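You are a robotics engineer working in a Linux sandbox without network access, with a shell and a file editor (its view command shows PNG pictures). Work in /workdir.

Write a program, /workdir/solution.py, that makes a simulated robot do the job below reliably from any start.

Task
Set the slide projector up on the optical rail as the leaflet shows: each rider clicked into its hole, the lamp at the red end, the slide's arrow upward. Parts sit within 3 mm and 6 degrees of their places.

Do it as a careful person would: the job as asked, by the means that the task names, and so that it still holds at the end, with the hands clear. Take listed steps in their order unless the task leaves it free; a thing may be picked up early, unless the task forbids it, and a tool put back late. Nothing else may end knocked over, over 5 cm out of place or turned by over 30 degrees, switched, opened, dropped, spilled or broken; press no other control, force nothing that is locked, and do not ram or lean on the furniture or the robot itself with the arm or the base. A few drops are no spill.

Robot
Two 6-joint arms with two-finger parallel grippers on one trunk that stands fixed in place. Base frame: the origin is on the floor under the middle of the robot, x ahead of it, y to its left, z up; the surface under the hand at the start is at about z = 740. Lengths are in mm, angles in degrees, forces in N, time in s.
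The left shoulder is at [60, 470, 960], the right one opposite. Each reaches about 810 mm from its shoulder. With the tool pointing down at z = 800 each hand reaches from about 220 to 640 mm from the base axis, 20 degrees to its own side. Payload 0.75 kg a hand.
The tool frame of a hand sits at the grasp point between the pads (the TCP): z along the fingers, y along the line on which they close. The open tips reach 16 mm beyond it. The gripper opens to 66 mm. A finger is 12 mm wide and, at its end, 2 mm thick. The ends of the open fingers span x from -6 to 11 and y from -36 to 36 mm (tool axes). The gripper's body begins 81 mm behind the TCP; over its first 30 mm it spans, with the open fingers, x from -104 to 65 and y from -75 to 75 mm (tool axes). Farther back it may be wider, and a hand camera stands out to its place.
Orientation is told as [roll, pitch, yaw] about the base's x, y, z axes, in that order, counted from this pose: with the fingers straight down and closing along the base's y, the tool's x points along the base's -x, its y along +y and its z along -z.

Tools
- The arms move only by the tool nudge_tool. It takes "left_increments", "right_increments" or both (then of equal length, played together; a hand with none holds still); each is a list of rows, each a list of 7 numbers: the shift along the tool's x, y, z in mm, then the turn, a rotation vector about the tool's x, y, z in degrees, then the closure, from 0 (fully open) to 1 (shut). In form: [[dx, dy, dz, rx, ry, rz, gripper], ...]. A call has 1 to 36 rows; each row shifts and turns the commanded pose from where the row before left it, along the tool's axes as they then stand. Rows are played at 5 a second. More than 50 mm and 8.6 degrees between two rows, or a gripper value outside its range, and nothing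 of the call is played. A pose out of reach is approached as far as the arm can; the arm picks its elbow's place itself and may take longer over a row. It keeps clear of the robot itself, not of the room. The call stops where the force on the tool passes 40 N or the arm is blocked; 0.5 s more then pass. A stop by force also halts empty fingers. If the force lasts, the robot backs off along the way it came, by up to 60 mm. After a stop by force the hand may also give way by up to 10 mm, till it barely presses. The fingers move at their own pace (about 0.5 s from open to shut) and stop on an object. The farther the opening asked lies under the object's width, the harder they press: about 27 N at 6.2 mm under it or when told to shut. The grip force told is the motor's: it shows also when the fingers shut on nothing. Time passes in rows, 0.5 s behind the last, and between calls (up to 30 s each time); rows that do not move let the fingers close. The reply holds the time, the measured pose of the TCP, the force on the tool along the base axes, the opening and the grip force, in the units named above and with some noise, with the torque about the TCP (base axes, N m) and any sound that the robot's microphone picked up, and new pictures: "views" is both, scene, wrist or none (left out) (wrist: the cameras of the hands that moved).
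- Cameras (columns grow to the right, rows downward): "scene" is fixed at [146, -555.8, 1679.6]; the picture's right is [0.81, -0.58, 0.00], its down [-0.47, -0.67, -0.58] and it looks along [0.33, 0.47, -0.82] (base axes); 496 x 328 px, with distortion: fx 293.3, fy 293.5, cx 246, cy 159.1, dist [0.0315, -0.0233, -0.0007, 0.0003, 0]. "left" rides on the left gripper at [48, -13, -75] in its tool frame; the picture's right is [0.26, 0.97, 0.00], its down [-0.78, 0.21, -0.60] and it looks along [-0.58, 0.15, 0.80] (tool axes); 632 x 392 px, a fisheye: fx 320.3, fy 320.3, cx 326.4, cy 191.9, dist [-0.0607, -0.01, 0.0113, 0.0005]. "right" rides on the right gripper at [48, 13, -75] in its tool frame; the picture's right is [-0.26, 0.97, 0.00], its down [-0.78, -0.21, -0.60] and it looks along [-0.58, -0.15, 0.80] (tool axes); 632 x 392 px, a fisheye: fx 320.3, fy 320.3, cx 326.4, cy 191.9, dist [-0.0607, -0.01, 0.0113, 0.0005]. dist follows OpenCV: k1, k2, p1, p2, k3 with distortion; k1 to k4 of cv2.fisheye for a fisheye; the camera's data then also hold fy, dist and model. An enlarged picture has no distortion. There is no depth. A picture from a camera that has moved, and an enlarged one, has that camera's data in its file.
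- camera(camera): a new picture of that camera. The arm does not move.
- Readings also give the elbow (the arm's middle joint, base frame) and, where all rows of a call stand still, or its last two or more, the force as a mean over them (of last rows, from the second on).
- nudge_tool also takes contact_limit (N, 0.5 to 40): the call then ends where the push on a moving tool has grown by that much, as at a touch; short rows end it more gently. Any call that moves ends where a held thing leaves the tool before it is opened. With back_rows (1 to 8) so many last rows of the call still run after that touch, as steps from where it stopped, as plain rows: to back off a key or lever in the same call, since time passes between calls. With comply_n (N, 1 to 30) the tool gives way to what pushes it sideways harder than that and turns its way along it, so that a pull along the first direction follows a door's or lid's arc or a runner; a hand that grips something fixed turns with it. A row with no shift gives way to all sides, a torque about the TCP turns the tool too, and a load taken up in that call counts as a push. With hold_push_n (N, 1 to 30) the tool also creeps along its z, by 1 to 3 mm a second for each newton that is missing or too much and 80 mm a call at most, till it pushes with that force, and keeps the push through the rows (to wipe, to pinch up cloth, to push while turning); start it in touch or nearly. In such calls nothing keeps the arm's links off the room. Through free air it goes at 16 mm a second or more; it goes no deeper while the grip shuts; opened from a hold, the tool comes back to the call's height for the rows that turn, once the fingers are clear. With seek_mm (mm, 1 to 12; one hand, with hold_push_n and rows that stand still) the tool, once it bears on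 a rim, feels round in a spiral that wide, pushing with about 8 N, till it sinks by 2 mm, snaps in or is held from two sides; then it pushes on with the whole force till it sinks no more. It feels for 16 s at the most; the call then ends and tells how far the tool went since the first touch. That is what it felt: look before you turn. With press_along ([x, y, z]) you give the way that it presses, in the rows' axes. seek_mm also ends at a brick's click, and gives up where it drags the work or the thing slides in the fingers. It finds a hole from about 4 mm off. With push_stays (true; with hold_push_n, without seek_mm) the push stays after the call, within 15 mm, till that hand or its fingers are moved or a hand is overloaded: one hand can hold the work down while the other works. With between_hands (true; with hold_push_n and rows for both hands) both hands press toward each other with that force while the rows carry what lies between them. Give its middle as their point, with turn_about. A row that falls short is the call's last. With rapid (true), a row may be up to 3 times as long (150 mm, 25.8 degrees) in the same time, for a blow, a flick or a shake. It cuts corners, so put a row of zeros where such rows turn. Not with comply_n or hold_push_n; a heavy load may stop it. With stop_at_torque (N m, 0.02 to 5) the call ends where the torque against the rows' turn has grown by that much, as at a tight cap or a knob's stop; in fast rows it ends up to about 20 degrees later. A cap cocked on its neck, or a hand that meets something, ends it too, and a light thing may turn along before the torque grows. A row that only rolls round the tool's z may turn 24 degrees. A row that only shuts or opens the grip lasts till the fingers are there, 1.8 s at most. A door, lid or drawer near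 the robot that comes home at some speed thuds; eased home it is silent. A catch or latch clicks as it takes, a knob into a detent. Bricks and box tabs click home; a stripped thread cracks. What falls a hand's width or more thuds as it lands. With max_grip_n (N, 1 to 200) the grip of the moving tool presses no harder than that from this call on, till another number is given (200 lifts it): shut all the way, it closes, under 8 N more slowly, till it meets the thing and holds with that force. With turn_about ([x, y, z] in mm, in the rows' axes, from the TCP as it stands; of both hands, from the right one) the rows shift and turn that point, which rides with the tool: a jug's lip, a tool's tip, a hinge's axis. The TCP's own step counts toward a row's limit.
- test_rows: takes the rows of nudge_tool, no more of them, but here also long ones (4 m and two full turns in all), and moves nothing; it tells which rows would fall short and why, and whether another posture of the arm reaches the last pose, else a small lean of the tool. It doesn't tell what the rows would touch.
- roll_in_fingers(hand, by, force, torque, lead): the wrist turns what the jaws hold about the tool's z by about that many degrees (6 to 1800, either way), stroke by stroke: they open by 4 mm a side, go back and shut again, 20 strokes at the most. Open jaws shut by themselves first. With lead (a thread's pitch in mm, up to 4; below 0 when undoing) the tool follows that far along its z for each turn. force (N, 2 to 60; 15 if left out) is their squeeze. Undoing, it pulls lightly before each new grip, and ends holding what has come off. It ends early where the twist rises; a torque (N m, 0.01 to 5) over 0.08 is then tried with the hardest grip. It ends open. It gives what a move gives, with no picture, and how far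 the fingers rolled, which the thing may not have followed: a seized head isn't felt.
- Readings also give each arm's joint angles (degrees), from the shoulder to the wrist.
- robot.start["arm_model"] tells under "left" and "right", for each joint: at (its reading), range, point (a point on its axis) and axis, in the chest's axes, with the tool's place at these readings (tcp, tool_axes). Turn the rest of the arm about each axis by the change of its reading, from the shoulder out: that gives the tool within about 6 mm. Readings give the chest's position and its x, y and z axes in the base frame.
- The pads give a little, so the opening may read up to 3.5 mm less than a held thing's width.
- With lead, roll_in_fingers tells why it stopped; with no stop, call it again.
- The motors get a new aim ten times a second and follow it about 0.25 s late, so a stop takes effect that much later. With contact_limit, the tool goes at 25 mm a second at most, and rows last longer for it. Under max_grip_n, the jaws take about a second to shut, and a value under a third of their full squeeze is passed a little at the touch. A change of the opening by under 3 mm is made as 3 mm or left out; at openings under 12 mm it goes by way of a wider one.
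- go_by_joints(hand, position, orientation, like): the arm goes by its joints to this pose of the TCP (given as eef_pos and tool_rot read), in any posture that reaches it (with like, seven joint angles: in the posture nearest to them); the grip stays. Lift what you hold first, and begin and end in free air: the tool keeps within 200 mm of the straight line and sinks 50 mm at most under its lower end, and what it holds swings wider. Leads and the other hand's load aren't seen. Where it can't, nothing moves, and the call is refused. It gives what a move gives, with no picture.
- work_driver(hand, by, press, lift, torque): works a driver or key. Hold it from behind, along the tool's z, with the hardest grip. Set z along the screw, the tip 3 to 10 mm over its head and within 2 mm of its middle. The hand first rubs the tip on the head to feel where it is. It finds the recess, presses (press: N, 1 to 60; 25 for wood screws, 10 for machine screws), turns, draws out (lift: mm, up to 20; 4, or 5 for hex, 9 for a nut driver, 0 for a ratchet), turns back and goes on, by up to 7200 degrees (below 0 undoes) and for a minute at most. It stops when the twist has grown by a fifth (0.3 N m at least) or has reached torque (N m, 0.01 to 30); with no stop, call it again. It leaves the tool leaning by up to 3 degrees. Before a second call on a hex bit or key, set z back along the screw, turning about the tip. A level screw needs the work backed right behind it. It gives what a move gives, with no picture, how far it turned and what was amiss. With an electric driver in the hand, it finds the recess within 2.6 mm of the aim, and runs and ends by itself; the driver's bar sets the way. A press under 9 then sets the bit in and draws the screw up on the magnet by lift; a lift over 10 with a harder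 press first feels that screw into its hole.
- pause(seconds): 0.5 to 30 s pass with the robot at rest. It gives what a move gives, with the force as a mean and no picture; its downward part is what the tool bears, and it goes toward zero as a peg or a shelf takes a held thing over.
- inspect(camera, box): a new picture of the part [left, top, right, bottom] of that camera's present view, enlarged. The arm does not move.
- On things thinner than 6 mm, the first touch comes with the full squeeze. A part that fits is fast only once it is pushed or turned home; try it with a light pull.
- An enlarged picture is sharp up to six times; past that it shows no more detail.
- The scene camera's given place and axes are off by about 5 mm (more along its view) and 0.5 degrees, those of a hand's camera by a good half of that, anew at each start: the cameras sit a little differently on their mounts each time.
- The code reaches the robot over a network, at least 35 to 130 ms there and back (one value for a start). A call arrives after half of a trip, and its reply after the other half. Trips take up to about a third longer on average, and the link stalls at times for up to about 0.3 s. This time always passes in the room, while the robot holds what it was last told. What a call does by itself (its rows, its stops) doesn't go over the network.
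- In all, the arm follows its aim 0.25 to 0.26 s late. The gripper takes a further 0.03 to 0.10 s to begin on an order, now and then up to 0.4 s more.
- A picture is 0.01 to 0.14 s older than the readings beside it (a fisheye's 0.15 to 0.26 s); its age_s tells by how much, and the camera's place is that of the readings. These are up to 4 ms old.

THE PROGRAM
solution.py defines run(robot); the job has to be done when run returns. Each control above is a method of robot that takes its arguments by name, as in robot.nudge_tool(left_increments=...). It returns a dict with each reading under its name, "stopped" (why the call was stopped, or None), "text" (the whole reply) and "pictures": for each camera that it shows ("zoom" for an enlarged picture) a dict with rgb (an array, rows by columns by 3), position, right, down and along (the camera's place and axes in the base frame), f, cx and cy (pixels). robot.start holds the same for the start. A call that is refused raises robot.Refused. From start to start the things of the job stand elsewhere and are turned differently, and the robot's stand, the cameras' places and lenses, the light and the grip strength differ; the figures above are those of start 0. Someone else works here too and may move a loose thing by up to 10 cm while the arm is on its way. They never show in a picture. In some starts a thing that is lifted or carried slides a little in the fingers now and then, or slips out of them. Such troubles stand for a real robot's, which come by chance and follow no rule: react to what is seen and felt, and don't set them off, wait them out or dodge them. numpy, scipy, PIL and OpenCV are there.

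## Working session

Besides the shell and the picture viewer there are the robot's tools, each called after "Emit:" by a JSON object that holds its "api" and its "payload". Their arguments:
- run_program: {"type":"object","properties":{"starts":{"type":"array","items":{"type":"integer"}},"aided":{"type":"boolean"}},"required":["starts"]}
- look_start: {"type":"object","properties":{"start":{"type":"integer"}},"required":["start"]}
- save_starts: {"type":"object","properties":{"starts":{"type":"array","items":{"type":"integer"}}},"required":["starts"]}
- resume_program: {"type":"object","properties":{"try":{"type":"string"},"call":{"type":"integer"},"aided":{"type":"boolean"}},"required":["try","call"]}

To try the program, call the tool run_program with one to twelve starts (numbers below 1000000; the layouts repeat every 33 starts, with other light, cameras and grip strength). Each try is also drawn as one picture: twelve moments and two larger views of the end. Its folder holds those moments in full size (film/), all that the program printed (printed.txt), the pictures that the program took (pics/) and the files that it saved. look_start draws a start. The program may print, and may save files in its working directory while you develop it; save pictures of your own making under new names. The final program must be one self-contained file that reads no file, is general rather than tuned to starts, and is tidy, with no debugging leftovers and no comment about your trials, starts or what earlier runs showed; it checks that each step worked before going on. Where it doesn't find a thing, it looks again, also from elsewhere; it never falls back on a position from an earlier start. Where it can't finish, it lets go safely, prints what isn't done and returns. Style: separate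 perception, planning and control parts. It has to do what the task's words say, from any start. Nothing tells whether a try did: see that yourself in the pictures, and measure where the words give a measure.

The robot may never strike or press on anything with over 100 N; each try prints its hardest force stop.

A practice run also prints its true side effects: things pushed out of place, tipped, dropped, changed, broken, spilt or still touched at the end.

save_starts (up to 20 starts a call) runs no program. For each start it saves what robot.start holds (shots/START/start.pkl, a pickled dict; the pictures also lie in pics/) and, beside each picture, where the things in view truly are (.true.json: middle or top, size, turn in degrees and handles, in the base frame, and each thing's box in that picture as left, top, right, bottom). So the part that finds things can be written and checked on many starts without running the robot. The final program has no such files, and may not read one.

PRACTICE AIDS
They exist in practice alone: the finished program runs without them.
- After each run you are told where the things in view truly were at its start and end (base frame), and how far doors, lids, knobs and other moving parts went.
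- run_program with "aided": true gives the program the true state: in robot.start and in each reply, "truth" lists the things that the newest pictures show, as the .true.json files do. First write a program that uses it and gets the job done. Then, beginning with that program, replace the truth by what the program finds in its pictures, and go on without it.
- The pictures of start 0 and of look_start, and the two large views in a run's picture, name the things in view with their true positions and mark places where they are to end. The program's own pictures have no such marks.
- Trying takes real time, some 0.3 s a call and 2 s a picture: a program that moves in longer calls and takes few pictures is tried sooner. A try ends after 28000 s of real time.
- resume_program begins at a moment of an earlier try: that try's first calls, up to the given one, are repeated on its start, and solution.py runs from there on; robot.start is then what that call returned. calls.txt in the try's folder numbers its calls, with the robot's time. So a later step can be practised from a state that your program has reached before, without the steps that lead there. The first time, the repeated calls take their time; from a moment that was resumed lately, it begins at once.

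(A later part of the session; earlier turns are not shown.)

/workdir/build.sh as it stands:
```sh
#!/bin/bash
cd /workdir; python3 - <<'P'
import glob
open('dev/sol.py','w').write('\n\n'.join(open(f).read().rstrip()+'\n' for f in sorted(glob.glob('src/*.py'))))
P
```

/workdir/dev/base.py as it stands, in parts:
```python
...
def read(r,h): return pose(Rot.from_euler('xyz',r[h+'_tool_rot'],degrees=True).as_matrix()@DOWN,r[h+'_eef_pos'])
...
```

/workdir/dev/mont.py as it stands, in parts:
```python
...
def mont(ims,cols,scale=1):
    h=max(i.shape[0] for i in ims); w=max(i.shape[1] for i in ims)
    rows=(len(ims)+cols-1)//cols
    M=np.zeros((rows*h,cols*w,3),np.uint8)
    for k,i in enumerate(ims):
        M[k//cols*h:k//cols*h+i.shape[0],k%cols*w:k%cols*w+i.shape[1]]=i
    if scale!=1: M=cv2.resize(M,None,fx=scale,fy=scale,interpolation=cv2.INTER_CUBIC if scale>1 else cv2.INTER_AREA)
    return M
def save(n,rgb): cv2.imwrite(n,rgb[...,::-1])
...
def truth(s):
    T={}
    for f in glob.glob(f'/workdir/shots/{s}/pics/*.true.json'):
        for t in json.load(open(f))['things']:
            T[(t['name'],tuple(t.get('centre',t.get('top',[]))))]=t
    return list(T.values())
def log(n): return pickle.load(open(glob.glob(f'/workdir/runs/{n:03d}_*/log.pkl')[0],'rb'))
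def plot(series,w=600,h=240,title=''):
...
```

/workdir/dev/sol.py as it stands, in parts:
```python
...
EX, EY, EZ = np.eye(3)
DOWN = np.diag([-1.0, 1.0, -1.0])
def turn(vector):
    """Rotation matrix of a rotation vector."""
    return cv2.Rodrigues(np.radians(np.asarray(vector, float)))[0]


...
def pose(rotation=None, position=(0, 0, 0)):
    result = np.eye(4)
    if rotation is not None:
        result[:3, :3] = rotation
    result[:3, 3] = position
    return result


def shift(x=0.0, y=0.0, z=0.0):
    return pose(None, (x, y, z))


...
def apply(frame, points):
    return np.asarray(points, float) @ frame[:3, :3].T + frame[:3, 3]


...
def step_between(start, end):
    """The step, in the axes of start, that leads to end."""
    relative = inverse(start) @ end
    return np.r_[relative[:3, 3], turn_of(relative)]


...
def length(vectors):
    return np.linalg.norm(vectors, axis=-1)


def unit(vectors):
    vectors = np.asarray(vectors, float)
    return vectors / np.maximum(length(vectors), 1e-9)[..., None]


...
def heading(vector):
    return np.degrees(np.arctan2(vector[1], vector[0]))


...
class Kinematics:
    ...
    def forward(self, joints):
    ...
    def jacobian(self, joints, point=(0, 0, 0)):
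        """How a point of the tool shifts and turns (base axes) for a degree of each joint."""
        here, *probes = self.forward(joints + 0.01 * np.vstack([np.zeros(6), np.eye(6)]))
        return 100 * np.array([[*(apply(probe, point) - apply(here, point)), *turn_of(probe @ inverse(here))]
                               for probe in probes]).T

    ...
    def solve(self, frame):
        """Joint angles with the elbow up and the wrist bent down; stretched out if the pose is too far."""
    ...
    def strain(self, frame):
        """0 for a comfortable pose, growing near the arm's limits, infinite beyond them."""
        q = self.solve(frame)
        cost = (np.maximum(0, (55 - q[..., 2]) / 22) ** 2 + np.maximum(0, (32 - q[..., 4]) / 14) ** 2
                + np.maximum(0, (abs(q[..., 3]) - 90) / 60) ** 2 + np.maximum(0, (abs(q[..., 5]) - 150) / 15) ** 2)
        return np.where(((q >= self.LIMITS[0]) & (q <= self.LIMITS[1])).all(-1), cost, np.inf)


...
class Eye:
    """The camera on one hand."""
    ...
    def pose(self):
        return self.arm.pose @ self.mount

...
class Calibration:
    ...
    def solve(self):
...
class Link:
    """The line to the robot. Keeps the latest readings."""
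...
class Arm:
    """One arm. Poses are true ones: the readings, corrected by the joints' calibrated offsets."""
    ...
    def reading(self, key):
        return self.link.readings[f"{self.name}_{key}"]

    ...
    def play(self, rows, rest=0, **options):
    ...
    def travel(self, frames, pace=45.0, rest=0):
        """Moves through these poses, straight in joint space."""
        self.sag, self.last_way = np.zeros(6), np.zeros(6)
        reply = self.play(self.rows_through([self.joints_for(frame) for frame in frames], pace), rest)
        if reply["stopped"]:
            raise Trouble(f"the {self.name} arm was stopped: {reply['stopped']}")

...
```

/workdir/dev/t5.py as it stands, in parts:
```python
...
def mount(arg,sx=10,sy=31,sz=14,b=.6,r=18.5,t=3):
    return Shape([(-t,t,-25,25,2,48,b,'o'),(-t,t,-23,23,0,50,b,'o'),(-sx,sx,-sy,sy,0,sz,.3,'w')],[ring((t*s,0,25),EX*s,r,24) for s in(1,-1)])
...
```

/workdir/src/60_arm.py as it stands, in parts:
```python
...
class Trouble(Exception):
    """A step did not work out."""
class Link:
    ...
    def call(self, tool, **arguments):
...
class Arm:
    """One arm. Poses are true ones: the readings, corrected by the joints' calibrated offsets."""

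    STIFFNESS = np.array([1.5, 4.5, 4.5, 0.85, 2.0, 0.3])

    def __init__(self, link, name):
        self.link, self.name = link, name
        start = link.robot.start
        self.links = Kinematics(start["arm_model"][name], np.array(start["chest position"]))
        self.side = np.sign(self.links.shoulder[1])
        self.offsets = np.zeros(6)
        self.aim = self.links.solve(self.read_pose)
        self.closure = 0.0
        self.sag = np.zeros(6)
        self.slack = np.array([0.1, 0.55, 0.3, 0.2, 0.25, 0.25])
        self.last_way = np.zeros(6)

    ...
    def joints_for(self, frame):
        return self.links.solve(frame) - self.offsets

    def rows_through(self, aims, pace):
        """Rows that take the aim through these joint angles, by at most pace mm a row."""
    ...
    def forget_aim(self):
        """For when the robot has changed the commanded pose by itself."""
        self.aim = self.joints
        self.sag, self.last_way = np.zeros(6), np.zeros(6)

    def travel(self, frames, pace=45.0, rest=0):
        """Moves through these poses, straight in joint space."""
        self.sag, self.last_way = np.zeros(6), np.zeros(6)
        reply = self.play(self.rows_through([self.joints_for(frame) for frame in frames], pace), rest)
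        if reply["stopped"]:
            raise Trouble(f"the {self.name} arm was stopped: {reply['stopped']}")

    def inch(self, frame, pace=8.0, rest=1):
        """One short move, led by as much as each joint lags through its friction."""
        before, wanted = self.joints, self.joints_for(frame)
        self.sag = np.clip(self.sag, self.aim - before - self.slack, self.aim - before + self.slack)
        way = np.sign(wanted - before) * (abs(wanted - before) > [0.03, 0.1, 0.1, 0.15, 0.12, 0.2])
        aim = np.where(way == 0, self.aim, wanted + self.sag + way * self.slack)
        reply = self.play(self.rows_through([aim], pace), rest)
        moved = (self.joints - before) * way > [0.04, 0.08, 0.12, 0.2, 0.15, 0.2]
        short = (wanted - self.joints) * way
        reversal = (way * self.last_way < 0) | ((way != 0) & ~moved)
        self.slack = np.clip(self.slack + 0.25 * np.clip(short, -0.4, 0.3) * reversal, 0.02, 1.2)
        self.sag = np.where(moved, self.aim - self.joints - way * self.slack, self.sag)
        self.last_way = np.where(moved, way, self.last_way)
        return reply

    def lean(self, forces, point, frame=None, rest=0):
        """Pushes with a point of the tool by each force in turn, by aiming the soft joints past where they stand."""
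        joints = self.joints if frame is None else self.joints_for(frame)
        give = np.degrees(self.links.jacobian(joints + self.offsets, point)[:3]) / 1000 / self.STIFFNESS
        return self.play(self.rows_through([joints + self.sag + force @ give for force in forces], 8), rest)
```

Emit:
{"api": "run_program", "payload": {"starts": [3], "aided": true}}

```text
start 3: the program ran to its end; ended at 40 s after 21 calls; force stops 0; side effects: none; picture: runs/016_start3/film.png
truly, at the start (base frame, mm): optical rail middle [476.0, -41.0, 757.0], turned -86.0 degrees; green lamp house middle [742.0, 441.0, 767.0], turned 46.0 degrees; black mount holder middle [542.0, 210.0, 787.0], turned -93.0 degrees; black mount holder middle [546.0, 285.0, 787.0], turned -93.0 degrees; black mount holder middle [553.0, -277.0, 787.0], turned -90.0 degrees; white screen middle [538.0, -432.0, 805.0], turned -90.0 degrees; yellow filter middle [550.0, 365.0, 774.0], turned -93.0 degrees; blue condenser lens middle [363.0, -432.0, 774.0], turned -90.0 degrees; orange arrow slide middle [363.0, -352.0, 774.0], turned -90.0 degrees; red projection lens middle [513.0, -352.0, 774.0], turned -90.0 degrees; grey rider middle [268.0, 149.0, 756.0], turned 51.0 degrees; grey rider middle [397.0, 232.0, 768.0], turned -61.0 degrees; grey rider middle [324.0, 307.0, 768.0], turned -116.0 degrees; grey rider middle [326.0, -154.0, 759.0], turned -156.0 degrees; grey rider middle [461.0, -300.0, 768.0], turned 51.0 degrees; left optics parts board middle [446.0, 291.0, 753.0], turned -93.0 degrees
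truly, at the end (base frame, mm): optical rail middle [476.0, -41.0, 757.0], turned -86.0 degrees; green lamp house middle [742.0, 441.0, 767.0], turned 46.0 degrees; black mount holder middle [542.0, 210.0, 787.0], turned -93.0 degrees; black mount holder middle [546.0, 285.0, 787.0], turned -93.0 degrees; black mount holder middle [553.0, -277.0, 787.0], turned -90.0 degrees; white screen middle [538.0, -432.0, 805.0], turned -90.0 degrees; yellow filter middle [550.0, 365.0, 774.0], turned -93.0 degrees; blue condenser lens middle [363.0, -432.0, 774.0], turned -90.0 degrees; orange arrow slide middle [363.0, -352.0, 774.0], turned -90.0 degrees; red projection lens middle [513.0, -352.0, 774.0], turned -90.0 degrees; grey rider middle [268.0, 149.0, 756.0], turned 51.0 degrees; grey rider middle [397.0, 232.0, 768.0], turned -61.0 degrees; grey rider middle [324.0, 307.0, 768.0], turned -116.0 degrees; grey rider middle [326.0, -154.0, 759.0], turned -156.0 degrees; grey rider middle [461.0, -300.0, 768.0], turned 51.0 degrees; left optics parts board middle [446.0, 291.0, 753.0], turned -93.0 degrees
fast [ 0.05  1.8  -1.42] [-3.66  1.3   1.72  0.14  0.12  0.07] [-0.05  0.75 -0.91 -0.07 -0.02  0.08]
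fast [ 1.79 -0.75 -0.31] [-3.34  1.68  2.31  0.14  0.12  0.07] [-0.14  0.7  -0.8  -0.01 -0.13 -0.05]
fast [ 1.31 -0.36  0.2 ] [-4.04  1.61  3.3   0.14  0.12  0.07] [-0.1   0.97 -0.96 -0.02 -0.14 -0.01]
fast [-1.89  1.01  0.15] [-3.2   1.52  2.95  0.14  0.12  0.07] [-0.17  0.78 -0.71 -0.03 -0.22 -0.16]
fast [-0.68  1.15 -0.79] [-3.5  -0.34  2.59  0.14  0.12  0.07] [ 0.06  0.78 -0.83 -0.15 -0.2   0.19]
fast [-0.19 -1.46 -0.39] [-3.57 -0.74  2.89  0.14  0.12  0.07] [ 0.16  0.77 -0.79 -0.11 -0.26  0.22]
fast [-1.19 -0.95  1.  ] [-2.5   0.23  2.5   0.14  0.12  0.07] [ 0.01  0.57 -0.54 -0.04 -0.32  0.09]
fast [-0. -0.  0.] [-5.25  1.63  2.8   0.14  0.12  0.07] [-0.07  1.15 -1.32 -0.07  0.05  0.04]
fast [0. 0. 0.] [-3.86  2.77  3.2   0.14  0.12  0.07] [-0.27  0.95 -0.92  0.03 -0.15 -0.16]
fast [-0. -0.  0.] [-2.98 -0.01  4.7   0.14  0.12  0.07] [ 0.03  0.85 -0.42  0.03 -0.55 -0.06]
slow [ 0.06 -1.54  0.49] [-2.06  1.44  2.41  0.14 -0.02  0.03] [-0.15  0.64 -0.52 -0.05 -0.1  -0.02]
slow [1.11 0.45 1.67] [-2.76  2.33  2.33  0.14  0.12  0.07] [-0.2   0.69 -0.76  0.01  0.   -0.14]
slow [-1.84  0.11 -0.16] [-2.99  2.11  1.76  0.14  0.12  0.07] [-0.17  0.63 -0.73 -0.1  -0.01 -0.08]
slow [-1.75  0.57  1.41] [-3.25  2.95  1.39  0.14  0.12  0.07] [-0.32  0.71 -0.84 -0.07  0.09 -0.13]
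slow [ 0.37 -0.96  1.36] [-3.18  2.78  0.94  0.07  0.06  0.03] [-0.28  0.61 -0.95 -0.11  0.23 -0.08]
slow [0.04 0.04 1.01] [-3.54  2.77  0.29  0.07  0.06  0.03] [-0.26  0.66 -1.09 -0.11  0.39 -0.1 ]
slow [-1.41  1.28  0.73] [-3.88  3.69  0.17  0.07  0.06  0.03] [-0.33  0.71 -1.19 -0.08  0.41 -0.16]
slow [ 0. -0.  0.] [-3.44  3.52 -0.3   0.07  0.06  0.03] [-0.37  0.55 -1.12 -0.17  0.45 -0.06]
slow [-0. -0.  0.] [-3.33  3.86 -0.4   0.07  0.06  0.03] [-0.37  0.55 -1.12 -0.07  0.45 -0.16]
slow [ 0.  0. -0.] [-3.73  4.96 -0.2   0.07  0.06  0.03] [-0.57  0.65 -1.22 -0.07  0.55 -0.26]
```

```bash
cd /workdir; cat > solution.py <<'E'
import sys; sys.path.insert(0,'/workdir/dev')
from ex import *
from mont import plot,mont
def run(robot):
    a=Arm(Link(robot),'right')
    T=pose(turn([0,0,90])@turn([0,-20,0])@DOWN,[400,-60,900]); a.travel([T]); ims=[]
    for name,r,n in (('30mm',[0,0,-30,0,0,0],1),('10x3mm',[0,0,-3,0,0,0],10),('8deg',[0,0,0,0,0,8],1),('30mm+.05',[0,0,-30,0,0,.05],1),('.3mm',[0,.3,0,0,0,0],3),('.1deg',[0,0,0,0,0,.1],3),('1.5mm',[0,1.5,0,0,0,0],3),('1deg',[0,0,0,1,0,0],3)):
        E=[]
        for i in range(30):
            a.play([r+[0]]*n+[[-x for x in r]+[0]]*n); E.append(step_between(T,a.pose)*[1,1,1,5,5,5])
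        ims.append(plot(np.array(E).T,title=name+' x k,y r,z g, 5*rot b m c',h=240))
    save('/workdir/tmp/a.png',mont(ims,2))
E
```

```text
(no output)
```

Emit:
{"api": "run_program", "payload": {"starts": [3], "aided": true}}

```text
start 3: the program ran to its end; ended at 436 s after 241 calls; force stops 0; side effects: none; picture: runs/017_start3/film.png
truly, at the start (base frame, mm): optical rail middle [476.0, -41.0, 757.0], turned -86.0 degrees; green lamp house middle [742.0, 441.0, 767.0], turned 46.0 degrees; black mount holder middle [542.0, 210.0, 787.0], turned -93.0 degrees; black mount holder middle [546.0, 285.0, 787.0], turned -93.0 degrees; black mount holder middle [553.0, -277.0, 787.0], turned -90.0 degrees; white screen middle [538.0, -432.0, 805.0], turned -90.0 degrees; yellow filter middle [550.0, 365.0, 774.0], turned -93.0 degrees; blue condenser lens middle [363.0, -432.0, 774.0], turned -90.0 degrees; orange arrow slide middle [363.0, -352.0, 774.0], turned -90.0 degrees; red projection lens middle [513.0, -352.0, 774.0], turned -90.0 degrees; grey rider middle [268.0, 149.0, 756.0], turned 51.0 degrees; grey rider middle [397.0, 232.0, 768.0], turned -61.0 degrees; grey rider middle [324.0, 307.0, 768.0], turned -116.0 degrees; grey rider middle [326.0, -154.0, 759.0], turned -156.0 degrees; grey rider middle [461.0, -300.0, 768.0], turned 51.0 degrees; left optics parts board middle [446.0, 291.0, 753.0], turned -93.0 degrees
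truly, at the end (base frame, mm): optical rail middle [476.0, -41.0, 757.0], turned -86.0 degrees; green lamp house middle [742.0, 441.0, 767.0], turned 46.0 degrees; black mount holder middle [542.0, 210.0, 787.0], turned -93.0 degrees; black mount holder middle [546.0, 285.0, 787.0], turned -93.0 degrees; black mount holder middle [553.0, -277.0, 787.0], turned -90.0 degrees; white screen middle [538.0, -432.0, 805.0], turned -90.0 degrees; yellow filter middle [550.0, 365.0, 774.0], turned -93.0 degrees; blue condenser lens middle [363.0, -432.0, 774.0], turned -90.0 degrees; orange arrow slide middle [363.0, -352.0, 774.0], turned -90.0 degrees; red projection lens middle [513.0, -352.0, 774.0], turned -90.0 degrees; grey rider middle [268.0, 149.0, 756.0], turned 51.0 degrees; grey rider middle [397.0, 232.0, 768.0], turned -61.0 degrees; grey rider middle [324.0, 307.0, 768.0], turned -116.0 degrees; grey rider middle [326.0, -154.0, 759.0], turned -156.0 degrees; grey rider middle [461.0, -300.0, 768.0], turned 51.0 degrees; left optics parts board middle [446.0, 291.0, 753.0], turned -93.0 degrees
```

View /workdir/tmp/a.png

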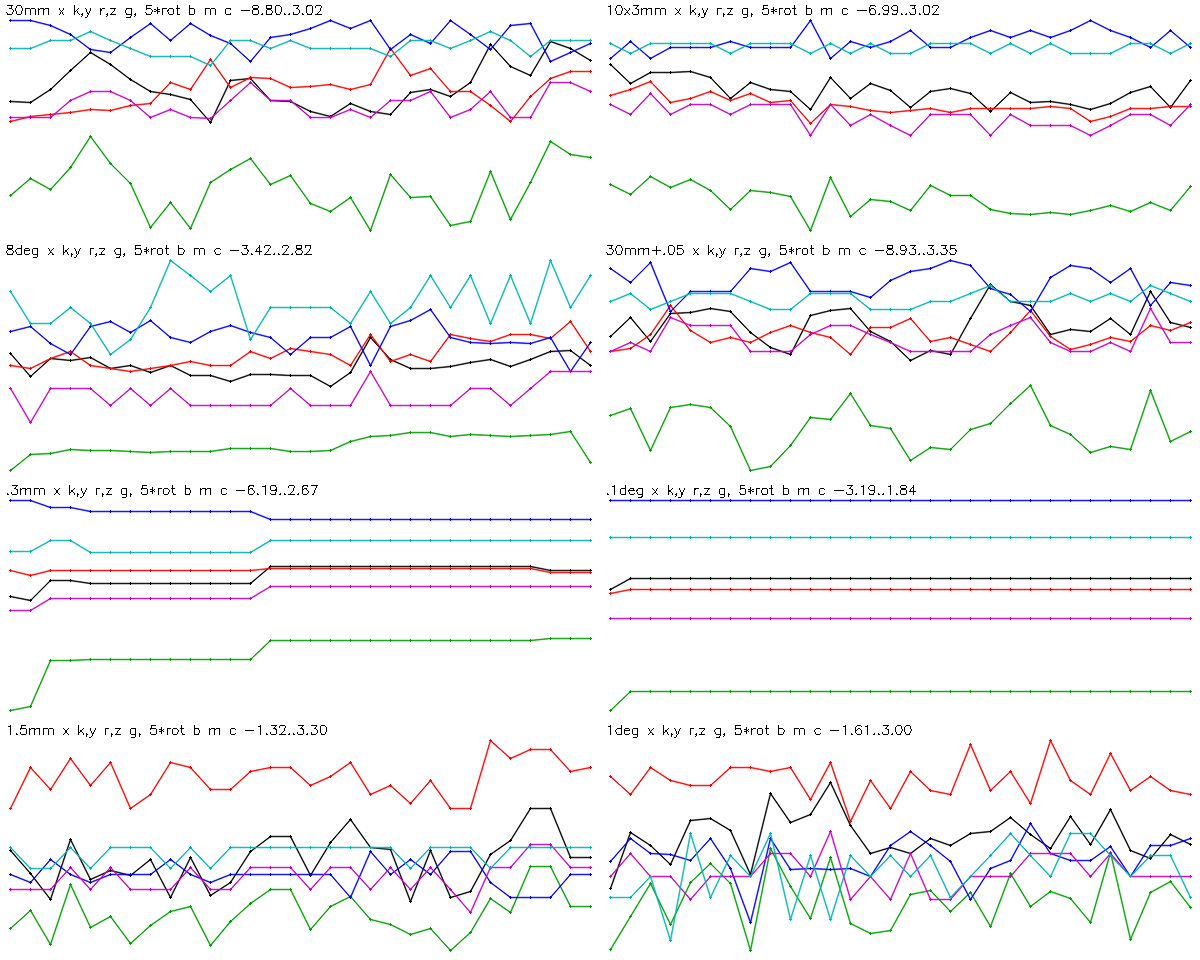

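```bash
cd /workdir
python3 - <<'E'
s=open('/workdir/src/60_arm.py').read()
i=s.index('    def inch(self'); j=s.index('    def lean(self')
s=s[:i]+'''    def inch(self, point, target, weights=(1, 1, 0.3), rest=0):
        """One short shift that takes a point of the tool to the target.

        The three big joints stick till their aim leads them by their slack, while the wrist follows at once.
        """
        joints = self.joints
        lead = (self.aim - joints - self.sag)[:3]
        to_aims = np.linalg.inv(self.links.jacobian(self.aim))[:, :3]
        to_point = self.links.jacobian(joints + self.offsets, point)[:3] * np.array(weights)[:, None]
        wanted = (target - apply(self.pose, point)) * weights

        def attempt(ways):
            response = (to_point * [*abs(ways), 1, 1, 1]) @ to_aims
            missing = wanted + to_point[:, :3] @ (abs(ways) * (ways * self.slack - lead))
            move = np.linalg.solve(response.T @ response + 1e-3 * np.eye(3), response.T @ missing)
            change = to_aims @ move
            swallowed = np.clip(lead + change[:3], -self.slack, self.slack) - lead
            change[:3] -= swallowed
            doubt = 0.15 * to_point[:, :3] * swallowed * (abs(change[:3]) > 1e-6)
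            return np.sum((to_point @ change - wanted) ** 2) + np.sum(doubt ** 2) + 1e-3 * move @ move, move

        move = min((attempt(np.array(ways)) for ways in itertools.product((-1, 0, 1), repeat=3)), key=lambda a: a[0])[1]
        aimed = self.links.forward(self.aim)
        count = int(length(move) // 14) + 1
        self.aim = self.links.solve(shift(*move) @ aimed)
        reply = self.play([[*(move @ aimed[:3, :3] / count).tolist(), 0.0, 0.0, 0.0, self.closure]] * count, rest)
        self.note_lag(joints, lead)
        return reply

    def note_lag(self, joints_before, lead_before=None):
        """Works out where in its slack each big joint stands, and learns the slack when a joint turns round."""
        gap, moved = (self.aim - self.joints)[:3], (self.joints - joints_before)[:3]
        ways = np.sign(moved) * (abs(moved) > [0.06, 0.1, 0.15])
        lead = gap - self.sag[:3]
        if lead_before is not None:
            surplus = np.where(ways != 0, ways * lead - self.slack, np.maximum(abs(lead) - self.slack, 0))
            self.slack = np.clip(self.slack + 0.15 * np.clip(surplus, -0.4, 0.4) * (lead * lead_before < 0), 0.03, 1.3)
        self.sag[:3] = gap - np.where(ways != 0, ways * self.slack, np.clip(lead, -self.slack, self.slack))

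'''+s[j:]
s=s.replace("np.array([0.1, 0.55, 0.3, 0.2, 0.25, 0.25])\n        self.last_way = np.zeros(6)","np.array([0.1, 0.85, 0.4])")
s=s.replace("        self.sag, self.last_way = np.zeros(6), np.zeros(6)\n        reply = self.play(self.rows_through([self.joints_for(frame) for frame in frames], pace), rest)\n","        aims = [self.joints] + [self.joints_for(frame) for frame in frames]\n        reply = self.play(self.rows_through(aims[1:], pace), rest)\n        self.sag = np.zeros(6)\n        self.note_lag(aims[-2])\n")
s=s.replace("self.sag, self.last_way = np.zeros(6), np.zeros(6)","self.sag = np.zeros(6)")
open('/workdir/src/60_arm.py','w').write(s)
E
./build.sh; cat > solution.py <<'E'
import sys; sys.path.insert(0,'/workdir/dev')
from ex import *
def run(robot):
    a=Arm(Link(robot),'right'); rng=np.random.default_rng(1); tip=[15,0,45.]; out=[]
    for i in range(14):
        T=pose(turn([0,0,rng.choice([0,90])])@turn([0,-20,0])@DOWN,[rng.uniform(340,420),rng.uniform(-180,20),835])
        rad=unit((T[:3,3]-a.links.shoulder)*[1,1,0]); B=np.array([rad,np.cross(EZ,rad),EZ]); X=apply(T,tip)
        a.travel([shift(z=90)@T,shift(z=20)@T]); e=lambda z:B@(apply(a.pose,tip)-X-EZ*z); E=[e(20)]
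        a.inch(tip,X+EZ*10); E.append(e(10)); X=X+rng.normal(0,1.2,3)
        for k in range(6):
            z=5 if k==0 else 3
            a.inch(tip,X+EZ*z); E.append(e(z))
            if length(E[-1][:2])<.6 and k: break
        a.inch(tip,X-EZ*2); E.append(e(-2)); out.append([k+1,*E[-1]])
        print(' '.join('[%.1f %.1f %.1f]'%tuple(x) for x in E))
    print(a.slack,np.mean(out,0),np.std(out,0))
E
```

```text
(no output)
```

Emit:
{"api": "run_program", "payload": {"starts": [5], "aided": true}}

```text
start 5: the program ran to its end; ended at 113 s after 100 calls; force stops 0; side effects: none; picture: runs/018_start5/film.png
truly, at the start (base frame, mm): optical rail middle [425.0, 4.0, 757.0], turned -91.0 degrees; green lamp house middle [357.0, 420.0, 784.0], turned -90.0 degrees; black mount holder middle [537.0, 299.0, 787.0], turned -97.0 degrees; black mount holder middle [547.0, 374.0, 787.0], turned -97.0 degrees; black mount holder middle [553.0, -227.0, 787.0], turned -90.0 degrees; white screen middle [538.0, -382.0, 805.0], turned -90.0 degrees; yellow filter middle [557.0, 453.0, 774.0], turned -97.0 degrees; blue condenser lens middle [363.0, -382.0, 774.0], turned -90.0 degrees; orange arrow slide middle [363.0, -302.0, 774.0], turned -90.0 degrees; red projection lens middle [513.0, -302.0, 774.0], turned -90.0 degrees; grey rider middle [302.0, 158.0, 759.0], turned -51.0 degrees; grey rider middle [383.0, 302.0, 768.0], turned -85.0 degrees; grey rider middle [309.0, 350.0, 768.0], turned -14.0 degrees; grey rider middle [289.0, -130.0, 759.0], turned 99.0 degrees; grey rider middle [454.0, -245.0, 768.0], turned -101.0 degrees; left optics parts board middle [448.0, 386.0, 753.0], turned -97.0 degrees
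truly, at the end (base frame, mm): optical rail middle [425.0, 4.0, 757.0], turned -91.0 degrees; green lamp house middle [357.0, 420.0, 784.0], turned -90.0 degrees; black mount holder middle [537.0, 299.0, 787.0], turned -97.0 degrees; black mount holder middle [547.0, 374.0, 787.0], turned -97.0 degrees; black mount holder middle [553.0, -227.0, 787.0], turned -90.0 degrees; white screen middle [538.0, -382.0, 805.0], turned -90.0 degrees; yellow filter middle [557.0, 453.0, 774.0], turned -97.0 degrees; blue condenser lens middle [363.0, -382.0, 774.0], turned -90.0 degrees; orange arrow slide middle [363.0, -302.0, 774.0], turned -90.0 degrees; red projection lens middle [513.0, -302.0, 774.0], turned -90.0 degrees; grey rider middle [302.0, 158.0, 759.0], turned -51.0 degrees; grey rider middle [383.0, 302.0, 768.0], turned -85.0 degrees; grey rider middle [309.0, 350.0, 768.0], turned -14.0 degrees; grey rider middle [289.0, -130.0, 759.0], turned 99.0 degrees; grey rider middle [454.0, -245.0, 768.0], turned -101.0 degrees; right optics parts board middle [453.0, -302.0, 753.0], turned -90.0 degrees
[2.5 1.6 7.8] [0.9 0.5 0.0] [0.8 -0.6 0.1] [0.6 -0.5 0.4] [0.3 0.1 -0.1] [-1.9 0.0 -1.3]
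[3.0 0.9 7.9] [0.0 -1.0 -0.3] [0.6 -1.2 -0.0] [0.7 -0.5 1.2] [-0.3 0.7 -1.4] [-0.4 0.8 -1.5] [-1.3 1.2 -1.2] [-0.3 -0.2 0.2] [0.1 -0.4 2.7]
[2.7 1.4 6.6] [-0.4 -2.8 0.8] [-0.2 0.6 0.1] [-1.1 0.8 -2.1] [1.4 0.4 0.5] [0.4 -0.1 0.5] [-0.7 -0.7 1.5]
[3.5 -0.0 7.3] [0.4 0.2 -0.1] [0.5 0.0 0.9] [0.1 -0.1 0.1] [-0.5 0.1 0.0]
[2.6 0.4 6.5] [0.4 0.1 0.6] [0.9 0.6 1.9] [-2.3 0.4 -2.3] [-1.3 -0.3 -2.1] [2.4 -0.3 0.0] [0.1 -0.3 0.4] [-3.6 0.8 -2.5]
[3.8 2.2 8.6] [-0.5 -3.8 0.2] [1.1 1.3 -1.0] [0.9 -0.1 1.0] [0.7 -0.8 1.0] [-0.4 -0.8 0.9] [-1.6 -0.5 0.0] [-2.1 0.9 -1.5] [-0.2 0.2 0.2]
[1.2 2.3 7.7] [1.5 -3.2 0.1] [0.8 1.1 1.5] [-0.9 0.3 -0.1] [-0.3 -0.9 -0.4] [-0.2 -0.3 -0.9] [-0.2 -0.2 -1.1]
[2.6 -0.9 7.6] [0.0 0.6 0.2] [0.3 0.7 0.1] [-0.3 -0.4 0.1] [-0.4 -0.4 -0.9]
[2.5 -0.0 9.0] [-0.2 3.3 0.2] [-0.4 -0.4 -1.0] [-0.4 0.7 -0.7] [0.9 -0.3 -0.4] [0.9 -0.2 -0.4] [-0.3 0.2 -0.6] [0.5 0.5 1.9]
[2.7 2.1 9.0] [-0.1 -3.5 -0.2] [-0.5 1.2 -0.5] [2.2 -0.2 0.5] [0.9 -0.2 0.7] [0.7 -0.2 0.8] [0.6 -0.2 0.8] [0.6 -0.2 0.8] [-0.9 -0.6 0.7]
[2.2 0.6 9.2] [0.7 0.3 -0.8] [0.5 1.1 -0.5] [-1.2 0.3 -0.2] [-0.4 -0.4 -0.3] [-0.6 -0.1 -0.1]
[1.5 1.3 8.3] [0.1 -0.1 0.8] [-0.3 -0.7 -1.7] [-0.4 -0.8 0.1] [0.1 0.2 -0.2] [0.3 0.2 -0.8]
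[3.6 1.3 6.5] [-1.4 -2.5 0.3] [0.5 1.7 -1.2] [0.4 -1.6 0.7] [0.4 0.2 0.9] [-2.9 0.1 -1.5]
[2.1 0.9 8.7] [-0.8 0.6 -0.8] [2.0 -0.1 -0.5] [1.9 -0.1 1.4] [0.5 -0.5 1.2] [0.5 -0.5 1.2] [-0.1 0.7 1.0] [-0.4 -0.2 0.9] [-4.6 -0.4 -2.4]
[0.14 0.79 0.34] [ 4.14 -1.1  -0.06 -0.26] [1.46 1.49 0.4  1.49]
```

```bash
cd /workdir; cat > solution.py <<'E'
import sys; sys.path.insert(0,'/workdir/dev')
from ex import *
def run(robot):
    a=Arm(Link(robot),'right'); rng=np.random.default_rng(1); tip=[15,0,45.]; out=[]; L=[]
    def lg(k): L.append((k,a.aim.copy(),a.joints,np.delete(a.reading('joint angles'),2),a.sag.copy(),a.slack.copy(),E[-1],a.reading('ft_force'),a.reading('moment'),a.reading('elbow')))
    for i in range(24):
        T=pose(turn([0,0,rng.choice([0,90])])@turn([0,-20,0])@DOWN,[rng.uniform(340,420),rng.uniform(-180,20),835])
        rad=unit((T[:3,3]-a.links.shoulder)*[1,1,0]); B=np.array([rad,np.cross(EZ,rad),EZ]); X=apply(T,tip)
        a.travel([shift(z=90)@T,shift(z=20)@T]); e=lambda z:B@(apply(a.pose,tip)-X-EZ*z); E=[e(20)]; lg(0)
        a.inch(tip,X+EZ*14); E.append(e(14)); X=X+rng.normal(0,1.2,3); lg(1)
        for k in range(7):
            z=e(0)[2]; z=min(z,2+.55*(z-2))
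            a.inch(tip,X+EZ*z); E.append(e(z)); lg(2+k)
            if length(E[-1][:2])<.6 and e(0)[2]<5: break
        a.inch(tip,X-EZ*2); E.append(e(-2)); out.append([k+1,*E[-1]]); lg(9)
    print(np.array(out).T,a.slack,np.mean(out,0),np.std(out,0)); pickle.dump(L,open('log.pkl','wb'))
E
```

```text
(no output)
```

Emit:
{"api": "run_program", "payload": {"starts": [5], "aided": true}}

```text
start 5: the program ran to its end; ended at 193 s after 173 calls; force stops 0; side effects: none; picture: runs/019_start5/film.png
truly, at the start (base frame, mm): optical rail middle [425.0, 4.0, 757.0], turned -91.0 degrees; green lamp house middle [357.0, 420.0, 784.0], turned -90.0 degrees; black mount holder middle [537.0, 299.0, 787.0], turned -97.0 degrees; black mount holder middle [547.0, 374.0, 787.0], turned -97.0 degrees; black mount holder middle [553.0, -227.0, 787.0], turned -90.0 degrees; white screen middle [538.0, -382.0, 805.0], turned -90.0 degrees; yellow filter middle [557.0, 453.0, 774.0], turned -97.0 degrees; blue condenser lens middle [363.0, -382.0, 774.0], turned -90.0 degrees; orange arrow slide middle [363.0, -302.0, 774.0], turned -90.0 degrees; red projection lens middle [513.0, -302.0, 774.0], turned -90.0 degrees; grey rider middle [302.0, 158.0, 759.0], turned -51.0 degrees; grey rider middle [383.0, 302.0, 768.0], turned -85.0 degrees; grey rider middle [309.0, 350.0, 768.0], turned -14.0 degrees; grey rider middle [289.0, -130.0, 759.0], turned 99.0 degrees; grey rider middle [454.0, -245.0, 768.0], turned -101.0 degrees; left optics parts board middle [448.0, 386.0, 753.0], turned -97.0 degrees
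truly, at the end (base frame, mm): optical rail middle [425.0, 4.0, 757.0], turned -91.0 degrees; green lamp house middle [357.0, 420.0, 784.0], turned -90.0 degrees; black mount holder middle [537.0, 299.0, 787.0], turned -97.0 degrees; black mount holder middle [547.0, 374.0, 787.0], turned -97.0 degrees; black mount holder middle [553.0, -227.0, 787.0], turned -90.0 degrees; white screen middle [538.0, -382.0, 805.0], turned -90.0 degrees; yellow filter middle [557.0, 453.0, 774.0], turned -97.0 degrees; blue condenser lens middle [363.0, -382.0, 774.0], turned -90.0 degrees; orange arrow slide middle [363.0, -302.0, 774.0], turned -90.0 degrees; red projection lens middle [513.0, -302.0, 774.0], turned -90.0 degrees; grey rider middle [302.0, 158.0, 759.0], turned -51.0 degrees; grey rider middle [383.0, 302.0, 768.0], turned -85.0 degrees; grey rider middle [309.0, 350.0, 768.0], turned -14.0 degrees; grey rider middle [289.0, -130.0, 759.0], turned 99.0 degrees; grey rider middle [454.0, -245.0, 768.0], turned -101.0 degrees; right optics parts board middle [453.0, -302.0, 753.0], turned -90.0 degrees
[[ 2.    3.    5.    3.    3.    4.    4.    7.    4.    3.    3.    3.    7.    3.    4.    7.    3.    6.    3.    3.    5.    5.    4.    7.  ]
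 [-0.48  0.5  -0.29 -0.22 -1.31  0.46  1.13 -0.48 -0.47  1.31 -0.3   0.13 -0.73 -0.12 -0.19  0.89  0.15 -0.07 -0.73  0.36 -2.15  1.63  0.95 -0.15]
 [ 0.1   0.26 -0.97 -0.26  1.16  0.81  0.5  -0.65  0.31 -0.63 -0.46  0.14 -0.35  0.29  0.12 -0.03 -0.15 -0.18 -1.03 -0.23 -0.88  0.17  0.1  -0.6 ]
 [-0.14  0.38  1.15 -0.46 -0.69  1.65  1.48  1.09  1.1   2.61 -0.62  0.87 -0.67  0.23  1.07  1.39  1.71 -0.54 -1.31  0.3  -1.12  2.91  0.7   0.65]] [0.15 0.84 0.37] [ 4.21 -0.01 -0.1   0.57] [1.53 0.83 0.53 1.09]
```

```bash
cd /workdir/dev; cat > t12.py <<'E'
from viz import *
L=log(19); f=lambda v:' '.join('%5.2f'%x for x in v)
for p,l in list(zip(L,L[1:]))[40:85]:
    print(l[0],'daim',f((l[1]-p[1])[[1,2,4]]),'| dq',f((l[3]-p[3])[[1,2,4]]),'| gap',f((l[1]-l[3])[[1,2,4]]),'| sag',f(l[4][1:3]),'| e',f(l[6][[0,2]]))
E
python3 t12.py
```

```text
3 daim  0.38 -0.21 -0.15 | dq  0.40  0.00 -0.10 | gap  0.54  0.04 -0.24 | sag -0.38  0.35 | e -0.37  0.28
4 daim  0.24  0.09 -0.21 | dq  0.30  0.00 -0.20 | gap  0.47  0.13 -0.25 | sag -0.44  0.35 | e -0.07 -0.65
5 daim  0.09  0.01 -0.07 | dq  0.00  0.00  0.00 | gap  0.57  0.14 -0.32 | sag -0.39  0.35 | e -0.12  0.39
9 daim  0.57 -0.14 -0.41 | dq  0.50  0.00 -0.60 | gap  0.64  0.00 -0.13 | sag -0.25  0.35 | e  1.13  1.48
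0 daim -18.82 28.63 -15.78 | dq -18.90 28.40 -15.60 | gap  0.72  0.24 -0.31 | sag -0.20  0.05 | e  2.28  7.01
1 daim  0.95  1.20 -1.89 | dq  0.90  1.40 -2.00 | gap  0.77  0.04 -0.20 | sag -0.10 -0.16 | e -0.64  0.01
2 daim  0.32  0.65 -1.15 | dq  0.40  0.40 -1.10 | gap  0.69  0.29 -0.26 | sag -0.18 -0.04 | e  1.11  0.15
3 daim  0.36 -0.30  0.09 | dq  0.30  0.00  0.00 | gap  0.74 -0.00 -0.17 | sag -0.12 -0.04 | e  0.30  0.75
4 daim  0.23 -0.25 -0.14 | dq  0.40  0.00  0.00 | gap  0.58 -0.25 -0.31 | sag -0.28 -0.04 | e -0.45 -1.18
5 daim  0.20 -0.27  0.20 | dq  0.20  0.00  0.00 | gap  0.58 -0.52 -0.11 | sag -0.25 -0.33 | e -1.23 -1.22
6 daim  0.15 -0.26 -0.01 | dq  0.10 -0.30  0.00 | gap  0.63 -0.49 -0.12 | sag -0.25 -0.28 | e  0.08  0.30
7 daim  0.03 -0.06  0.14 | dq  0.10 -0.20  0.00 | gap  0.56 -0.35  0.02 | sag -0.25 -0.15 | e  1.44  0.30
8 daim -0.39 -0.06  0.42 | dq  0.00  0.00  0.30 | gap  0.17 -0.40  0.14 | sag -0.25 -0.15 | e  0.25 -0.26
9 daim  0.09  1.39 -1.47 | dq  0.00  0.70 -0.90 | gap  0.26  0.29 -0.43 | sag -0.25  0.08 | e -0.48  1.09
0 daim  0.56 -6.47 10.98 | dq  0.20 -6.30 10.80 | gap  0.62  0.12 -0.26 | sag -0.21 -0.12 | e  1.62  6.21
1 daim  0.77  1.27 -2.08 | dq  0.80  1.10 -2.10 | gap  0.59  0.29 -0.24 | sag -0.31  0.04 | e  0.85  0.11
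2 daim  0.59 -0.50 -0.06 | dq  0.70  0.00 -0.10 | gap  0.48 -0.21 -0.20 | sag -0.42  0.04 | e -0.12 -0.98
3 daim  0.32 -0.08 -0.12 | dq  0.30  0.00 -0.10 | gap  0.50 -0.29 -0.22 | sag -0.41  0.04 | e -0.42  0.18
4 daim  0.17  0.06 -0.21 | dq  0.00  0.00 -0.40 | gap  0.67 -0.24 -0.02 | sag -0.18  0.04 | e  0.81  1.59
5 daim -0.53  0.88 -0.32 | dq  0.00  0.30 -0.30 | gap  0.14  0.34 -0.05 | sag -0.18  0.02 | e  0.06 -0.02
9 daim  0.74  0.96 -1.69 | dq  0.10  1.10 -1.50 | gap  0.78  0.21 -0.23 | sag -0.06  0.07 | e -0.47  1.10
0 daim  4.93 -15.22  5.14 | dq  5.40 -15.90  5.50 | gap  0.31  0.89 -0.59 | sag -0.60  0.70 | e  4.04  7.51
1 daim  0.41  2.02 -2.16 | dq  0.30  2.10 -2.10 | gap  0.42  0.80 -0.65 | sag -0.43  0.59 | e -0.14  1.32
2 daim  0.69 -0.34 -0.55 | dq  0.90  0.00 -0.40 | gap  0.21  0.46 -0.81 | sag -0.62  0.59 | e -1.42 -2.55
3 daim  0.59 -0.74  0.26 | dq  0.60 -0.40 -0.10 | gap  0.21  0.12 -0.45 | sag -0.67  0.43 | e -0.69 -1.31
4 daim  0.13 -0.09 -0.16 | dq  0.00  0.00  0.00 | gap  0.33  0.03 -0.61 | sag -0.55  0.25 | e -0.17  0.28
9 daim  0.57 -0.08 -0.40 | dq  0.40  0.00 -0.70 | gap  0.50 -0.05 -0.31 | sag -0.34  0.25 | e  1.31  2.61
0 daim  4.87 -14.28 14.01 | dq  5.10 -15.20 14.30 | gap  0.27  0.87 -0.60 | sag -0.61  0.71 | e  3.20  7.61
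1 daim  0.25  2.22 -2.27 | dq  0.20  2.20 -2.30 | gap  0.32  0.89 -0.58 | sag -0.61  0.69 | e  0.26  0.01
2 daim -0.03  1.07 -1.14 | dq  0.00  1.20 -1.30 | gap  0.29  0.76 -0.41 | sag -0.61  0.49 | e -0.30 -0.43
3 daim  0.31 -0.04 -0.27 | dq  0.10  0.10 -0.30 | gap  0.50  0.61 -0.39 | sag -0.41  0.49 | e  0.12  1.57
4 daim  0.24 -0.10 -0.13 | dq  0.20  0.00 -0.10 | gap  0.54  0.51 -0.42 | sag -0.41  0.49 | e  0.08  0.09
9 daim  0.72 -0.23 -0.45 | dq  0.80  0.00 -0.40 | gap  0.46  0.28 -0.47 | sag -0.48  0.49 | e -0.30 -0.62
0 daim -15.15 22.20 -5.05 | dq -15.20 22.00 -5.00 | gap  0.50  0.48 -0.51 | sag -0.31  0.28 | e  3.13  7.51
1 daim  0.63  1.79 -2.37 | dq  0.50  1.90 -2.50 | gap  0.64  0.36 -0.38 | sag -0.28  0.16 | e -0.61 -0.19
2 daim  0.60 -0.49 -0.11 | dq  0.60  0.00 -0.20 | gap  0.64 -0.12 -0.29 | sag -0.17  0.16 | e  0.34  0.70
3 daim -0.04  1.27 -0.98 | dq  0.00  0.60 -0.90 | gap  0.59  0.54 -0.37 | sag -0.34  0.32 | e  0.46  0.09
4 daim  0.21 -0.17 -0.03 | dq  0.20  0.10 -0.10 | gap  0.60  0.27 -0.30 | sag -0.28  0.32 | e  0.09  0.19
9 daim  0.76 -0.24 -0.47 | dq  0.70 -0.10 -0.40 | gap  0.66  0.13 -0.37 | sag -0.22  0.32 | e  0.13  0.87
0 daim  7.49 -19.74 10.28 | dq  7.60 -20.10 10.50 | gap  0.56  0.49 -0.59 | sag -0.34  0.32 | e  2.18  8.01
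1 daim  0.46  1.97 -2.54 | dq  0.50  1.70 -2.50 | gap  0.52  0.76 -0.63 | sag -0.37  0.38 | e  1.07  0.41
2 daim  0.52 -0.46  0.26 | dq  0.40  0.00 -0.10 | gap  0.64  0.30 -0.27 | sag -0.25  0.38 | e  1.30  1.22
3 daim -0.52  1.07 -0.64 | dq  0.10  0.50 -0.40 | gap  0.02  0.87 -0.51 | sag -0.90  0.55 | e -0.21 -0.15
4 daim  0.19 -0.01 -0.17 | dq  0.00  0.50 -0.30 | gap  0.21  0.36 -0.39 | sag -0.72  0.22 | e -1.15 -0.17
5 daim  0.81 -1.97  1.19 | dq  0.40 -0.90  0.50 | gap  0.62 -0.70  0.30 | sag -0.30 -0.31 | e  0.37  1.17
```

```bash
cd /workdir
python3 - <<'E'
s=open('/workdir/src/60_arm.py').read()
i=s.index('    def travel(self'); j=s.index('    def inch(self')
s=s[:i]+'''    def travel(self, frames, pace=45.0, rest=0):
        """Moves through these poses, straight in joint space, each big joint led by its slack."""
        stations, aims = [self.joints] + [self.joints_for(frame) for frame in frames], []
        self.sag = self.USUAL_SAG.copy()
        for start, end in zip(stations, stations[1:]):
            lead = self.sag + np.r_[np.clip((end - start)[:3] / 0.3, -1, 1) * self.slack, 0, 0, 0]
            aims += [end + lead] if aims else [start + lead, end + lead]
        reply = self.play(self.rows_through(aims, pace), rest)
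        if reply["stopped"]:
            raise Trouble(f"the {self.name} arm was stopped: {reply['stopped']}")
        self.note_lag(stations[-2])

'''+s[j:]
s=s.replace("2.0, 0.3])\n","2.0, 0.3])\n    USUAL_SAG = np.array([0, -0.3, 0.1, 0, 0, 0])\n").replace("[0.1, 0.85, 0.4]","[0.14, 0.82, 0.36]")
open('/workdir/src/60_arm.py','w').write(s)
E
./build.sh; cat > solution.py <<'E'
import sys; sys.path.insert(0,'/workdir/dev')
from ex import *
def run(robot):
    link=Link(robot); arms=[Arm(link,'right'),Arm(link,'left')]; L=[]
    P=lambda a,az,roll=0:a.links.forward([az,-8,88,0,100,roll])
    arms[1].travel([P(arms[1],10)])
    for a in arms:
        for az in (50,30,10,-10)[:3+(a.name=='left')]:
            a.travel([P(a,az)],rest=1); L.append((a.name,link.readings,link.call('camera',camera=a.name)['pictures'][a.name]))
    pickle.dump((robot.start,L),open('log.pkl','wb'))
E
python3 - <<'E'
import sys; sys.path.insert(0,'/workdir/dev')
from mont import *
for s in range(33):
    T=truth(s); f=lambda n:[(*map(int,t['centre']),int(t['yaw']),t['tilt']) for t in T if n in t['name']]
    print(s,'rail',f('rail'),'lamp',f('lamp'),'boards',[b[:2] for b in f('board')])
E
```

```text
0 rail [(425, -17, 757, -151, 0)] lamp [(451, 409, 776, 137, 90)] boards [(478, 338)]
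1 rail [(422, 2, 757, 164, 0)] lamp [(309, 575, 768, 0, 90)] boards [(438, 341), (453, -325)]
2 rail [(486, -27, 757, 82, 0)] lamp [(445, 555, 767, 70, 90)] boards [(503, 292), (520, -379)]
3 rail [(476, -41, 757, -86, 0)] lamp [(742, 441, 767, 46, 90)] boards [(446, 291)]
4 rail [(428, -72, 757, 12, 0)] lamp [(536, 461, 767, -13, 90)] boards [(453, 292)]
5 rail [(425, 4, 757, -91, 0)] lamp [(357, 420, 784, -90, 90)] boards [(448, 386)]
6 rail [(551, -36, 757, -100, 0)] lamp [(474, 403, 795, -150, 0)] boards [(483, 295)]
7 rail [(504, -81, 757, -69, 0)] lamp [(396, 420, 771, 90, 83)] boards [(474, 263)]
8 rail [(478, -2, 757, 162, 0)] lamp [(342, 522, 767, 88, 90)] boards [(493, 315)]
9 rail [(465, -39, 757, -88, 0)] lamp [(307, 558, 767, 132, 90)] boards [(453, 292)]
10 rail [(573, 23, 757, -92, 0)] lamp [(541, 466, 776, 77, 90)] boards [(553, 342)]
11 rail [(480, -29, 757, -92, 0)] lamp [(392, 431, 773, 90, 85)] boards [(453, 292)]
12 rail [(440, -11, 757, -178, 0)] lamp [(525, 178, 771, -81, 85)] boards [(499, 337)]
13 rail [(433, -127, 757, 141, 0)] lamp [(334, 321, 795, -114, 0)] boards [(427, 219)]
14 rail [(416, -43, 757, 139, 0)] lamp [(507, 575, 767, 113, 90)] boards [(448, 303)]
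15 rail [(534, 7, 757, -171, 0)] lamp [(508, 472, 795, -82, 0)] boards [(540, 386)]
16 rail [(500, 25, 757, -91, 0)] lamp [(571, 503, 767, 180, 90)] boards [(503, 342)]
17 rail [(428, -33, 757, -89, 0)] lamp [(335, 391, 776, -84, 90)] boards [(455, 340)]
18 rail [(427, -57, 757, 146, 0)] lamp [(436, 543, 767, 79, 90)] boards [(439, 279)]
19 rail [(413, -39, 757, 84, 0)] lamp [(440, 553, 767, -42, 90)] boards [(453, 292)]
20 rail [(500, 14, 757, -80, 0)] lamp [(636, 526, 767, 56, 90)] boards [(489, 350)]
21 rail [(525, 11, 757, 13, 0)] lamp [(573, 248, 776, -68, 90)] boards [(542, 369)]
22 rail [(455, -21, 757, -95, 0)] lamp [(632, 567, 767, 77, 90)] boards [(453, 292)]
23 rail [(539, 40, 757, -132, 0)] lamp [(768, 321, 767, -161, 90)] boards [(545, 354)]
24 rail [(537, 11, 757, -84, 0)] lamp [(427, 460, 795, -111, 0)] boards [(493, 361)]
25 rail [(471, 64, 757, 160, 0)] lamp [(360, 487, 770, 88, 77)] boards [(493, 331)]
26 rail [(487, 4, 757, 51, 0)] lamp [(475, 458, 776, 81, 90)] boards [(487, 327)]
27 rail [(472, 7, 757, -92, 0)] lamp [(577, 510, 769, 42, 79)] boards [(503, 342)]
28 rail [(470, -30, 757, -96, 0)] lamp [(476, 545, 767, 113, 90)] boards [(426, 285)]
29 rail [(474, -94, 757, 173, 0)] lamp [(467, 286, 776, 79, 90)] boards [(496, 226)]
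30 rail [(428, 67, 757, 1, 0)] lamp [(545, 643, 767, -121, 90)] boards [(446, 327)]
31 rail [(516, 11, 757, 180, 0)] lamp [(410, 495, 767, 164, 90)] boards [(553, 292)]
32 rail [(496, -35, 757, -93, 0)] lamp [(352, 536, 767, 118, 90)] boards [(503, 292)]
```

```bash
cd /workdir; cat >> dev/ex.py <<'E'
def viewpoint(eye,target,bearing,tilt,distance):
    home=heading(eye.arm.links.shoulder-target); F=[];C=[]
    for b,t,off in itertools.product(range(-90,91,15),(-10,0,10,20,30,40),(15,25,35,45)):
        if t+off>62: continue
        R=turn(EZ*(home+180+b))@turn(-EY*t)@DOWN
        ray=turn(np.cross(EZ,unit(-eye.mount[:3,3]*[1,1,0]))*off)@EZ
        F.append(pose(R,target-R@(eye.mount[:3,3]+distance*ray))); C.append(((b-bearing)/25)**2+((t-tilt)/12)**2+((off-22)/18)**2+1e3*(F[-1][2,3]<915))
    F=np.array(F); return F[np.argmin(C+eye.arm.links.strain(F))]
E
cat > solution.py <<'E'
import sys; sys.path.insert(0,'/workdir/dev')
from ex import *
def run(robot):
    link=Link(robot); arms=[Arm(link,'right'),Arm(link,'left')]; L=[]
    X=np.array([t for t in robot.start['truth'] if 'rail' in t['name']][0]['centre'])
    P=lambda a,az,roll=0:a.links.forward([az,-8,88,0,100,roll])
    eyes=[Eye(a) for a in arms]
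    arms[1].travel([P(arms[1],10)])
    for a,eye in zip(arms,eyes):
        for F in [P(a,50)]+[viewpoint(eye,X,b,t,300) for b,t in ((60,30),(0,10),(-60,30))]+[P(a,az) for az in (30,10,-10)[:2+(a.name=='left')]]:
            a.travel([F],rest=1); L.append((a.name,link.readings,link.call('camera',camera=a.name)['pictures'][a.name]))
    pickle.dump((robot.start,L),open('log.pkl','wb'))
E
```

```text
(no output)
```

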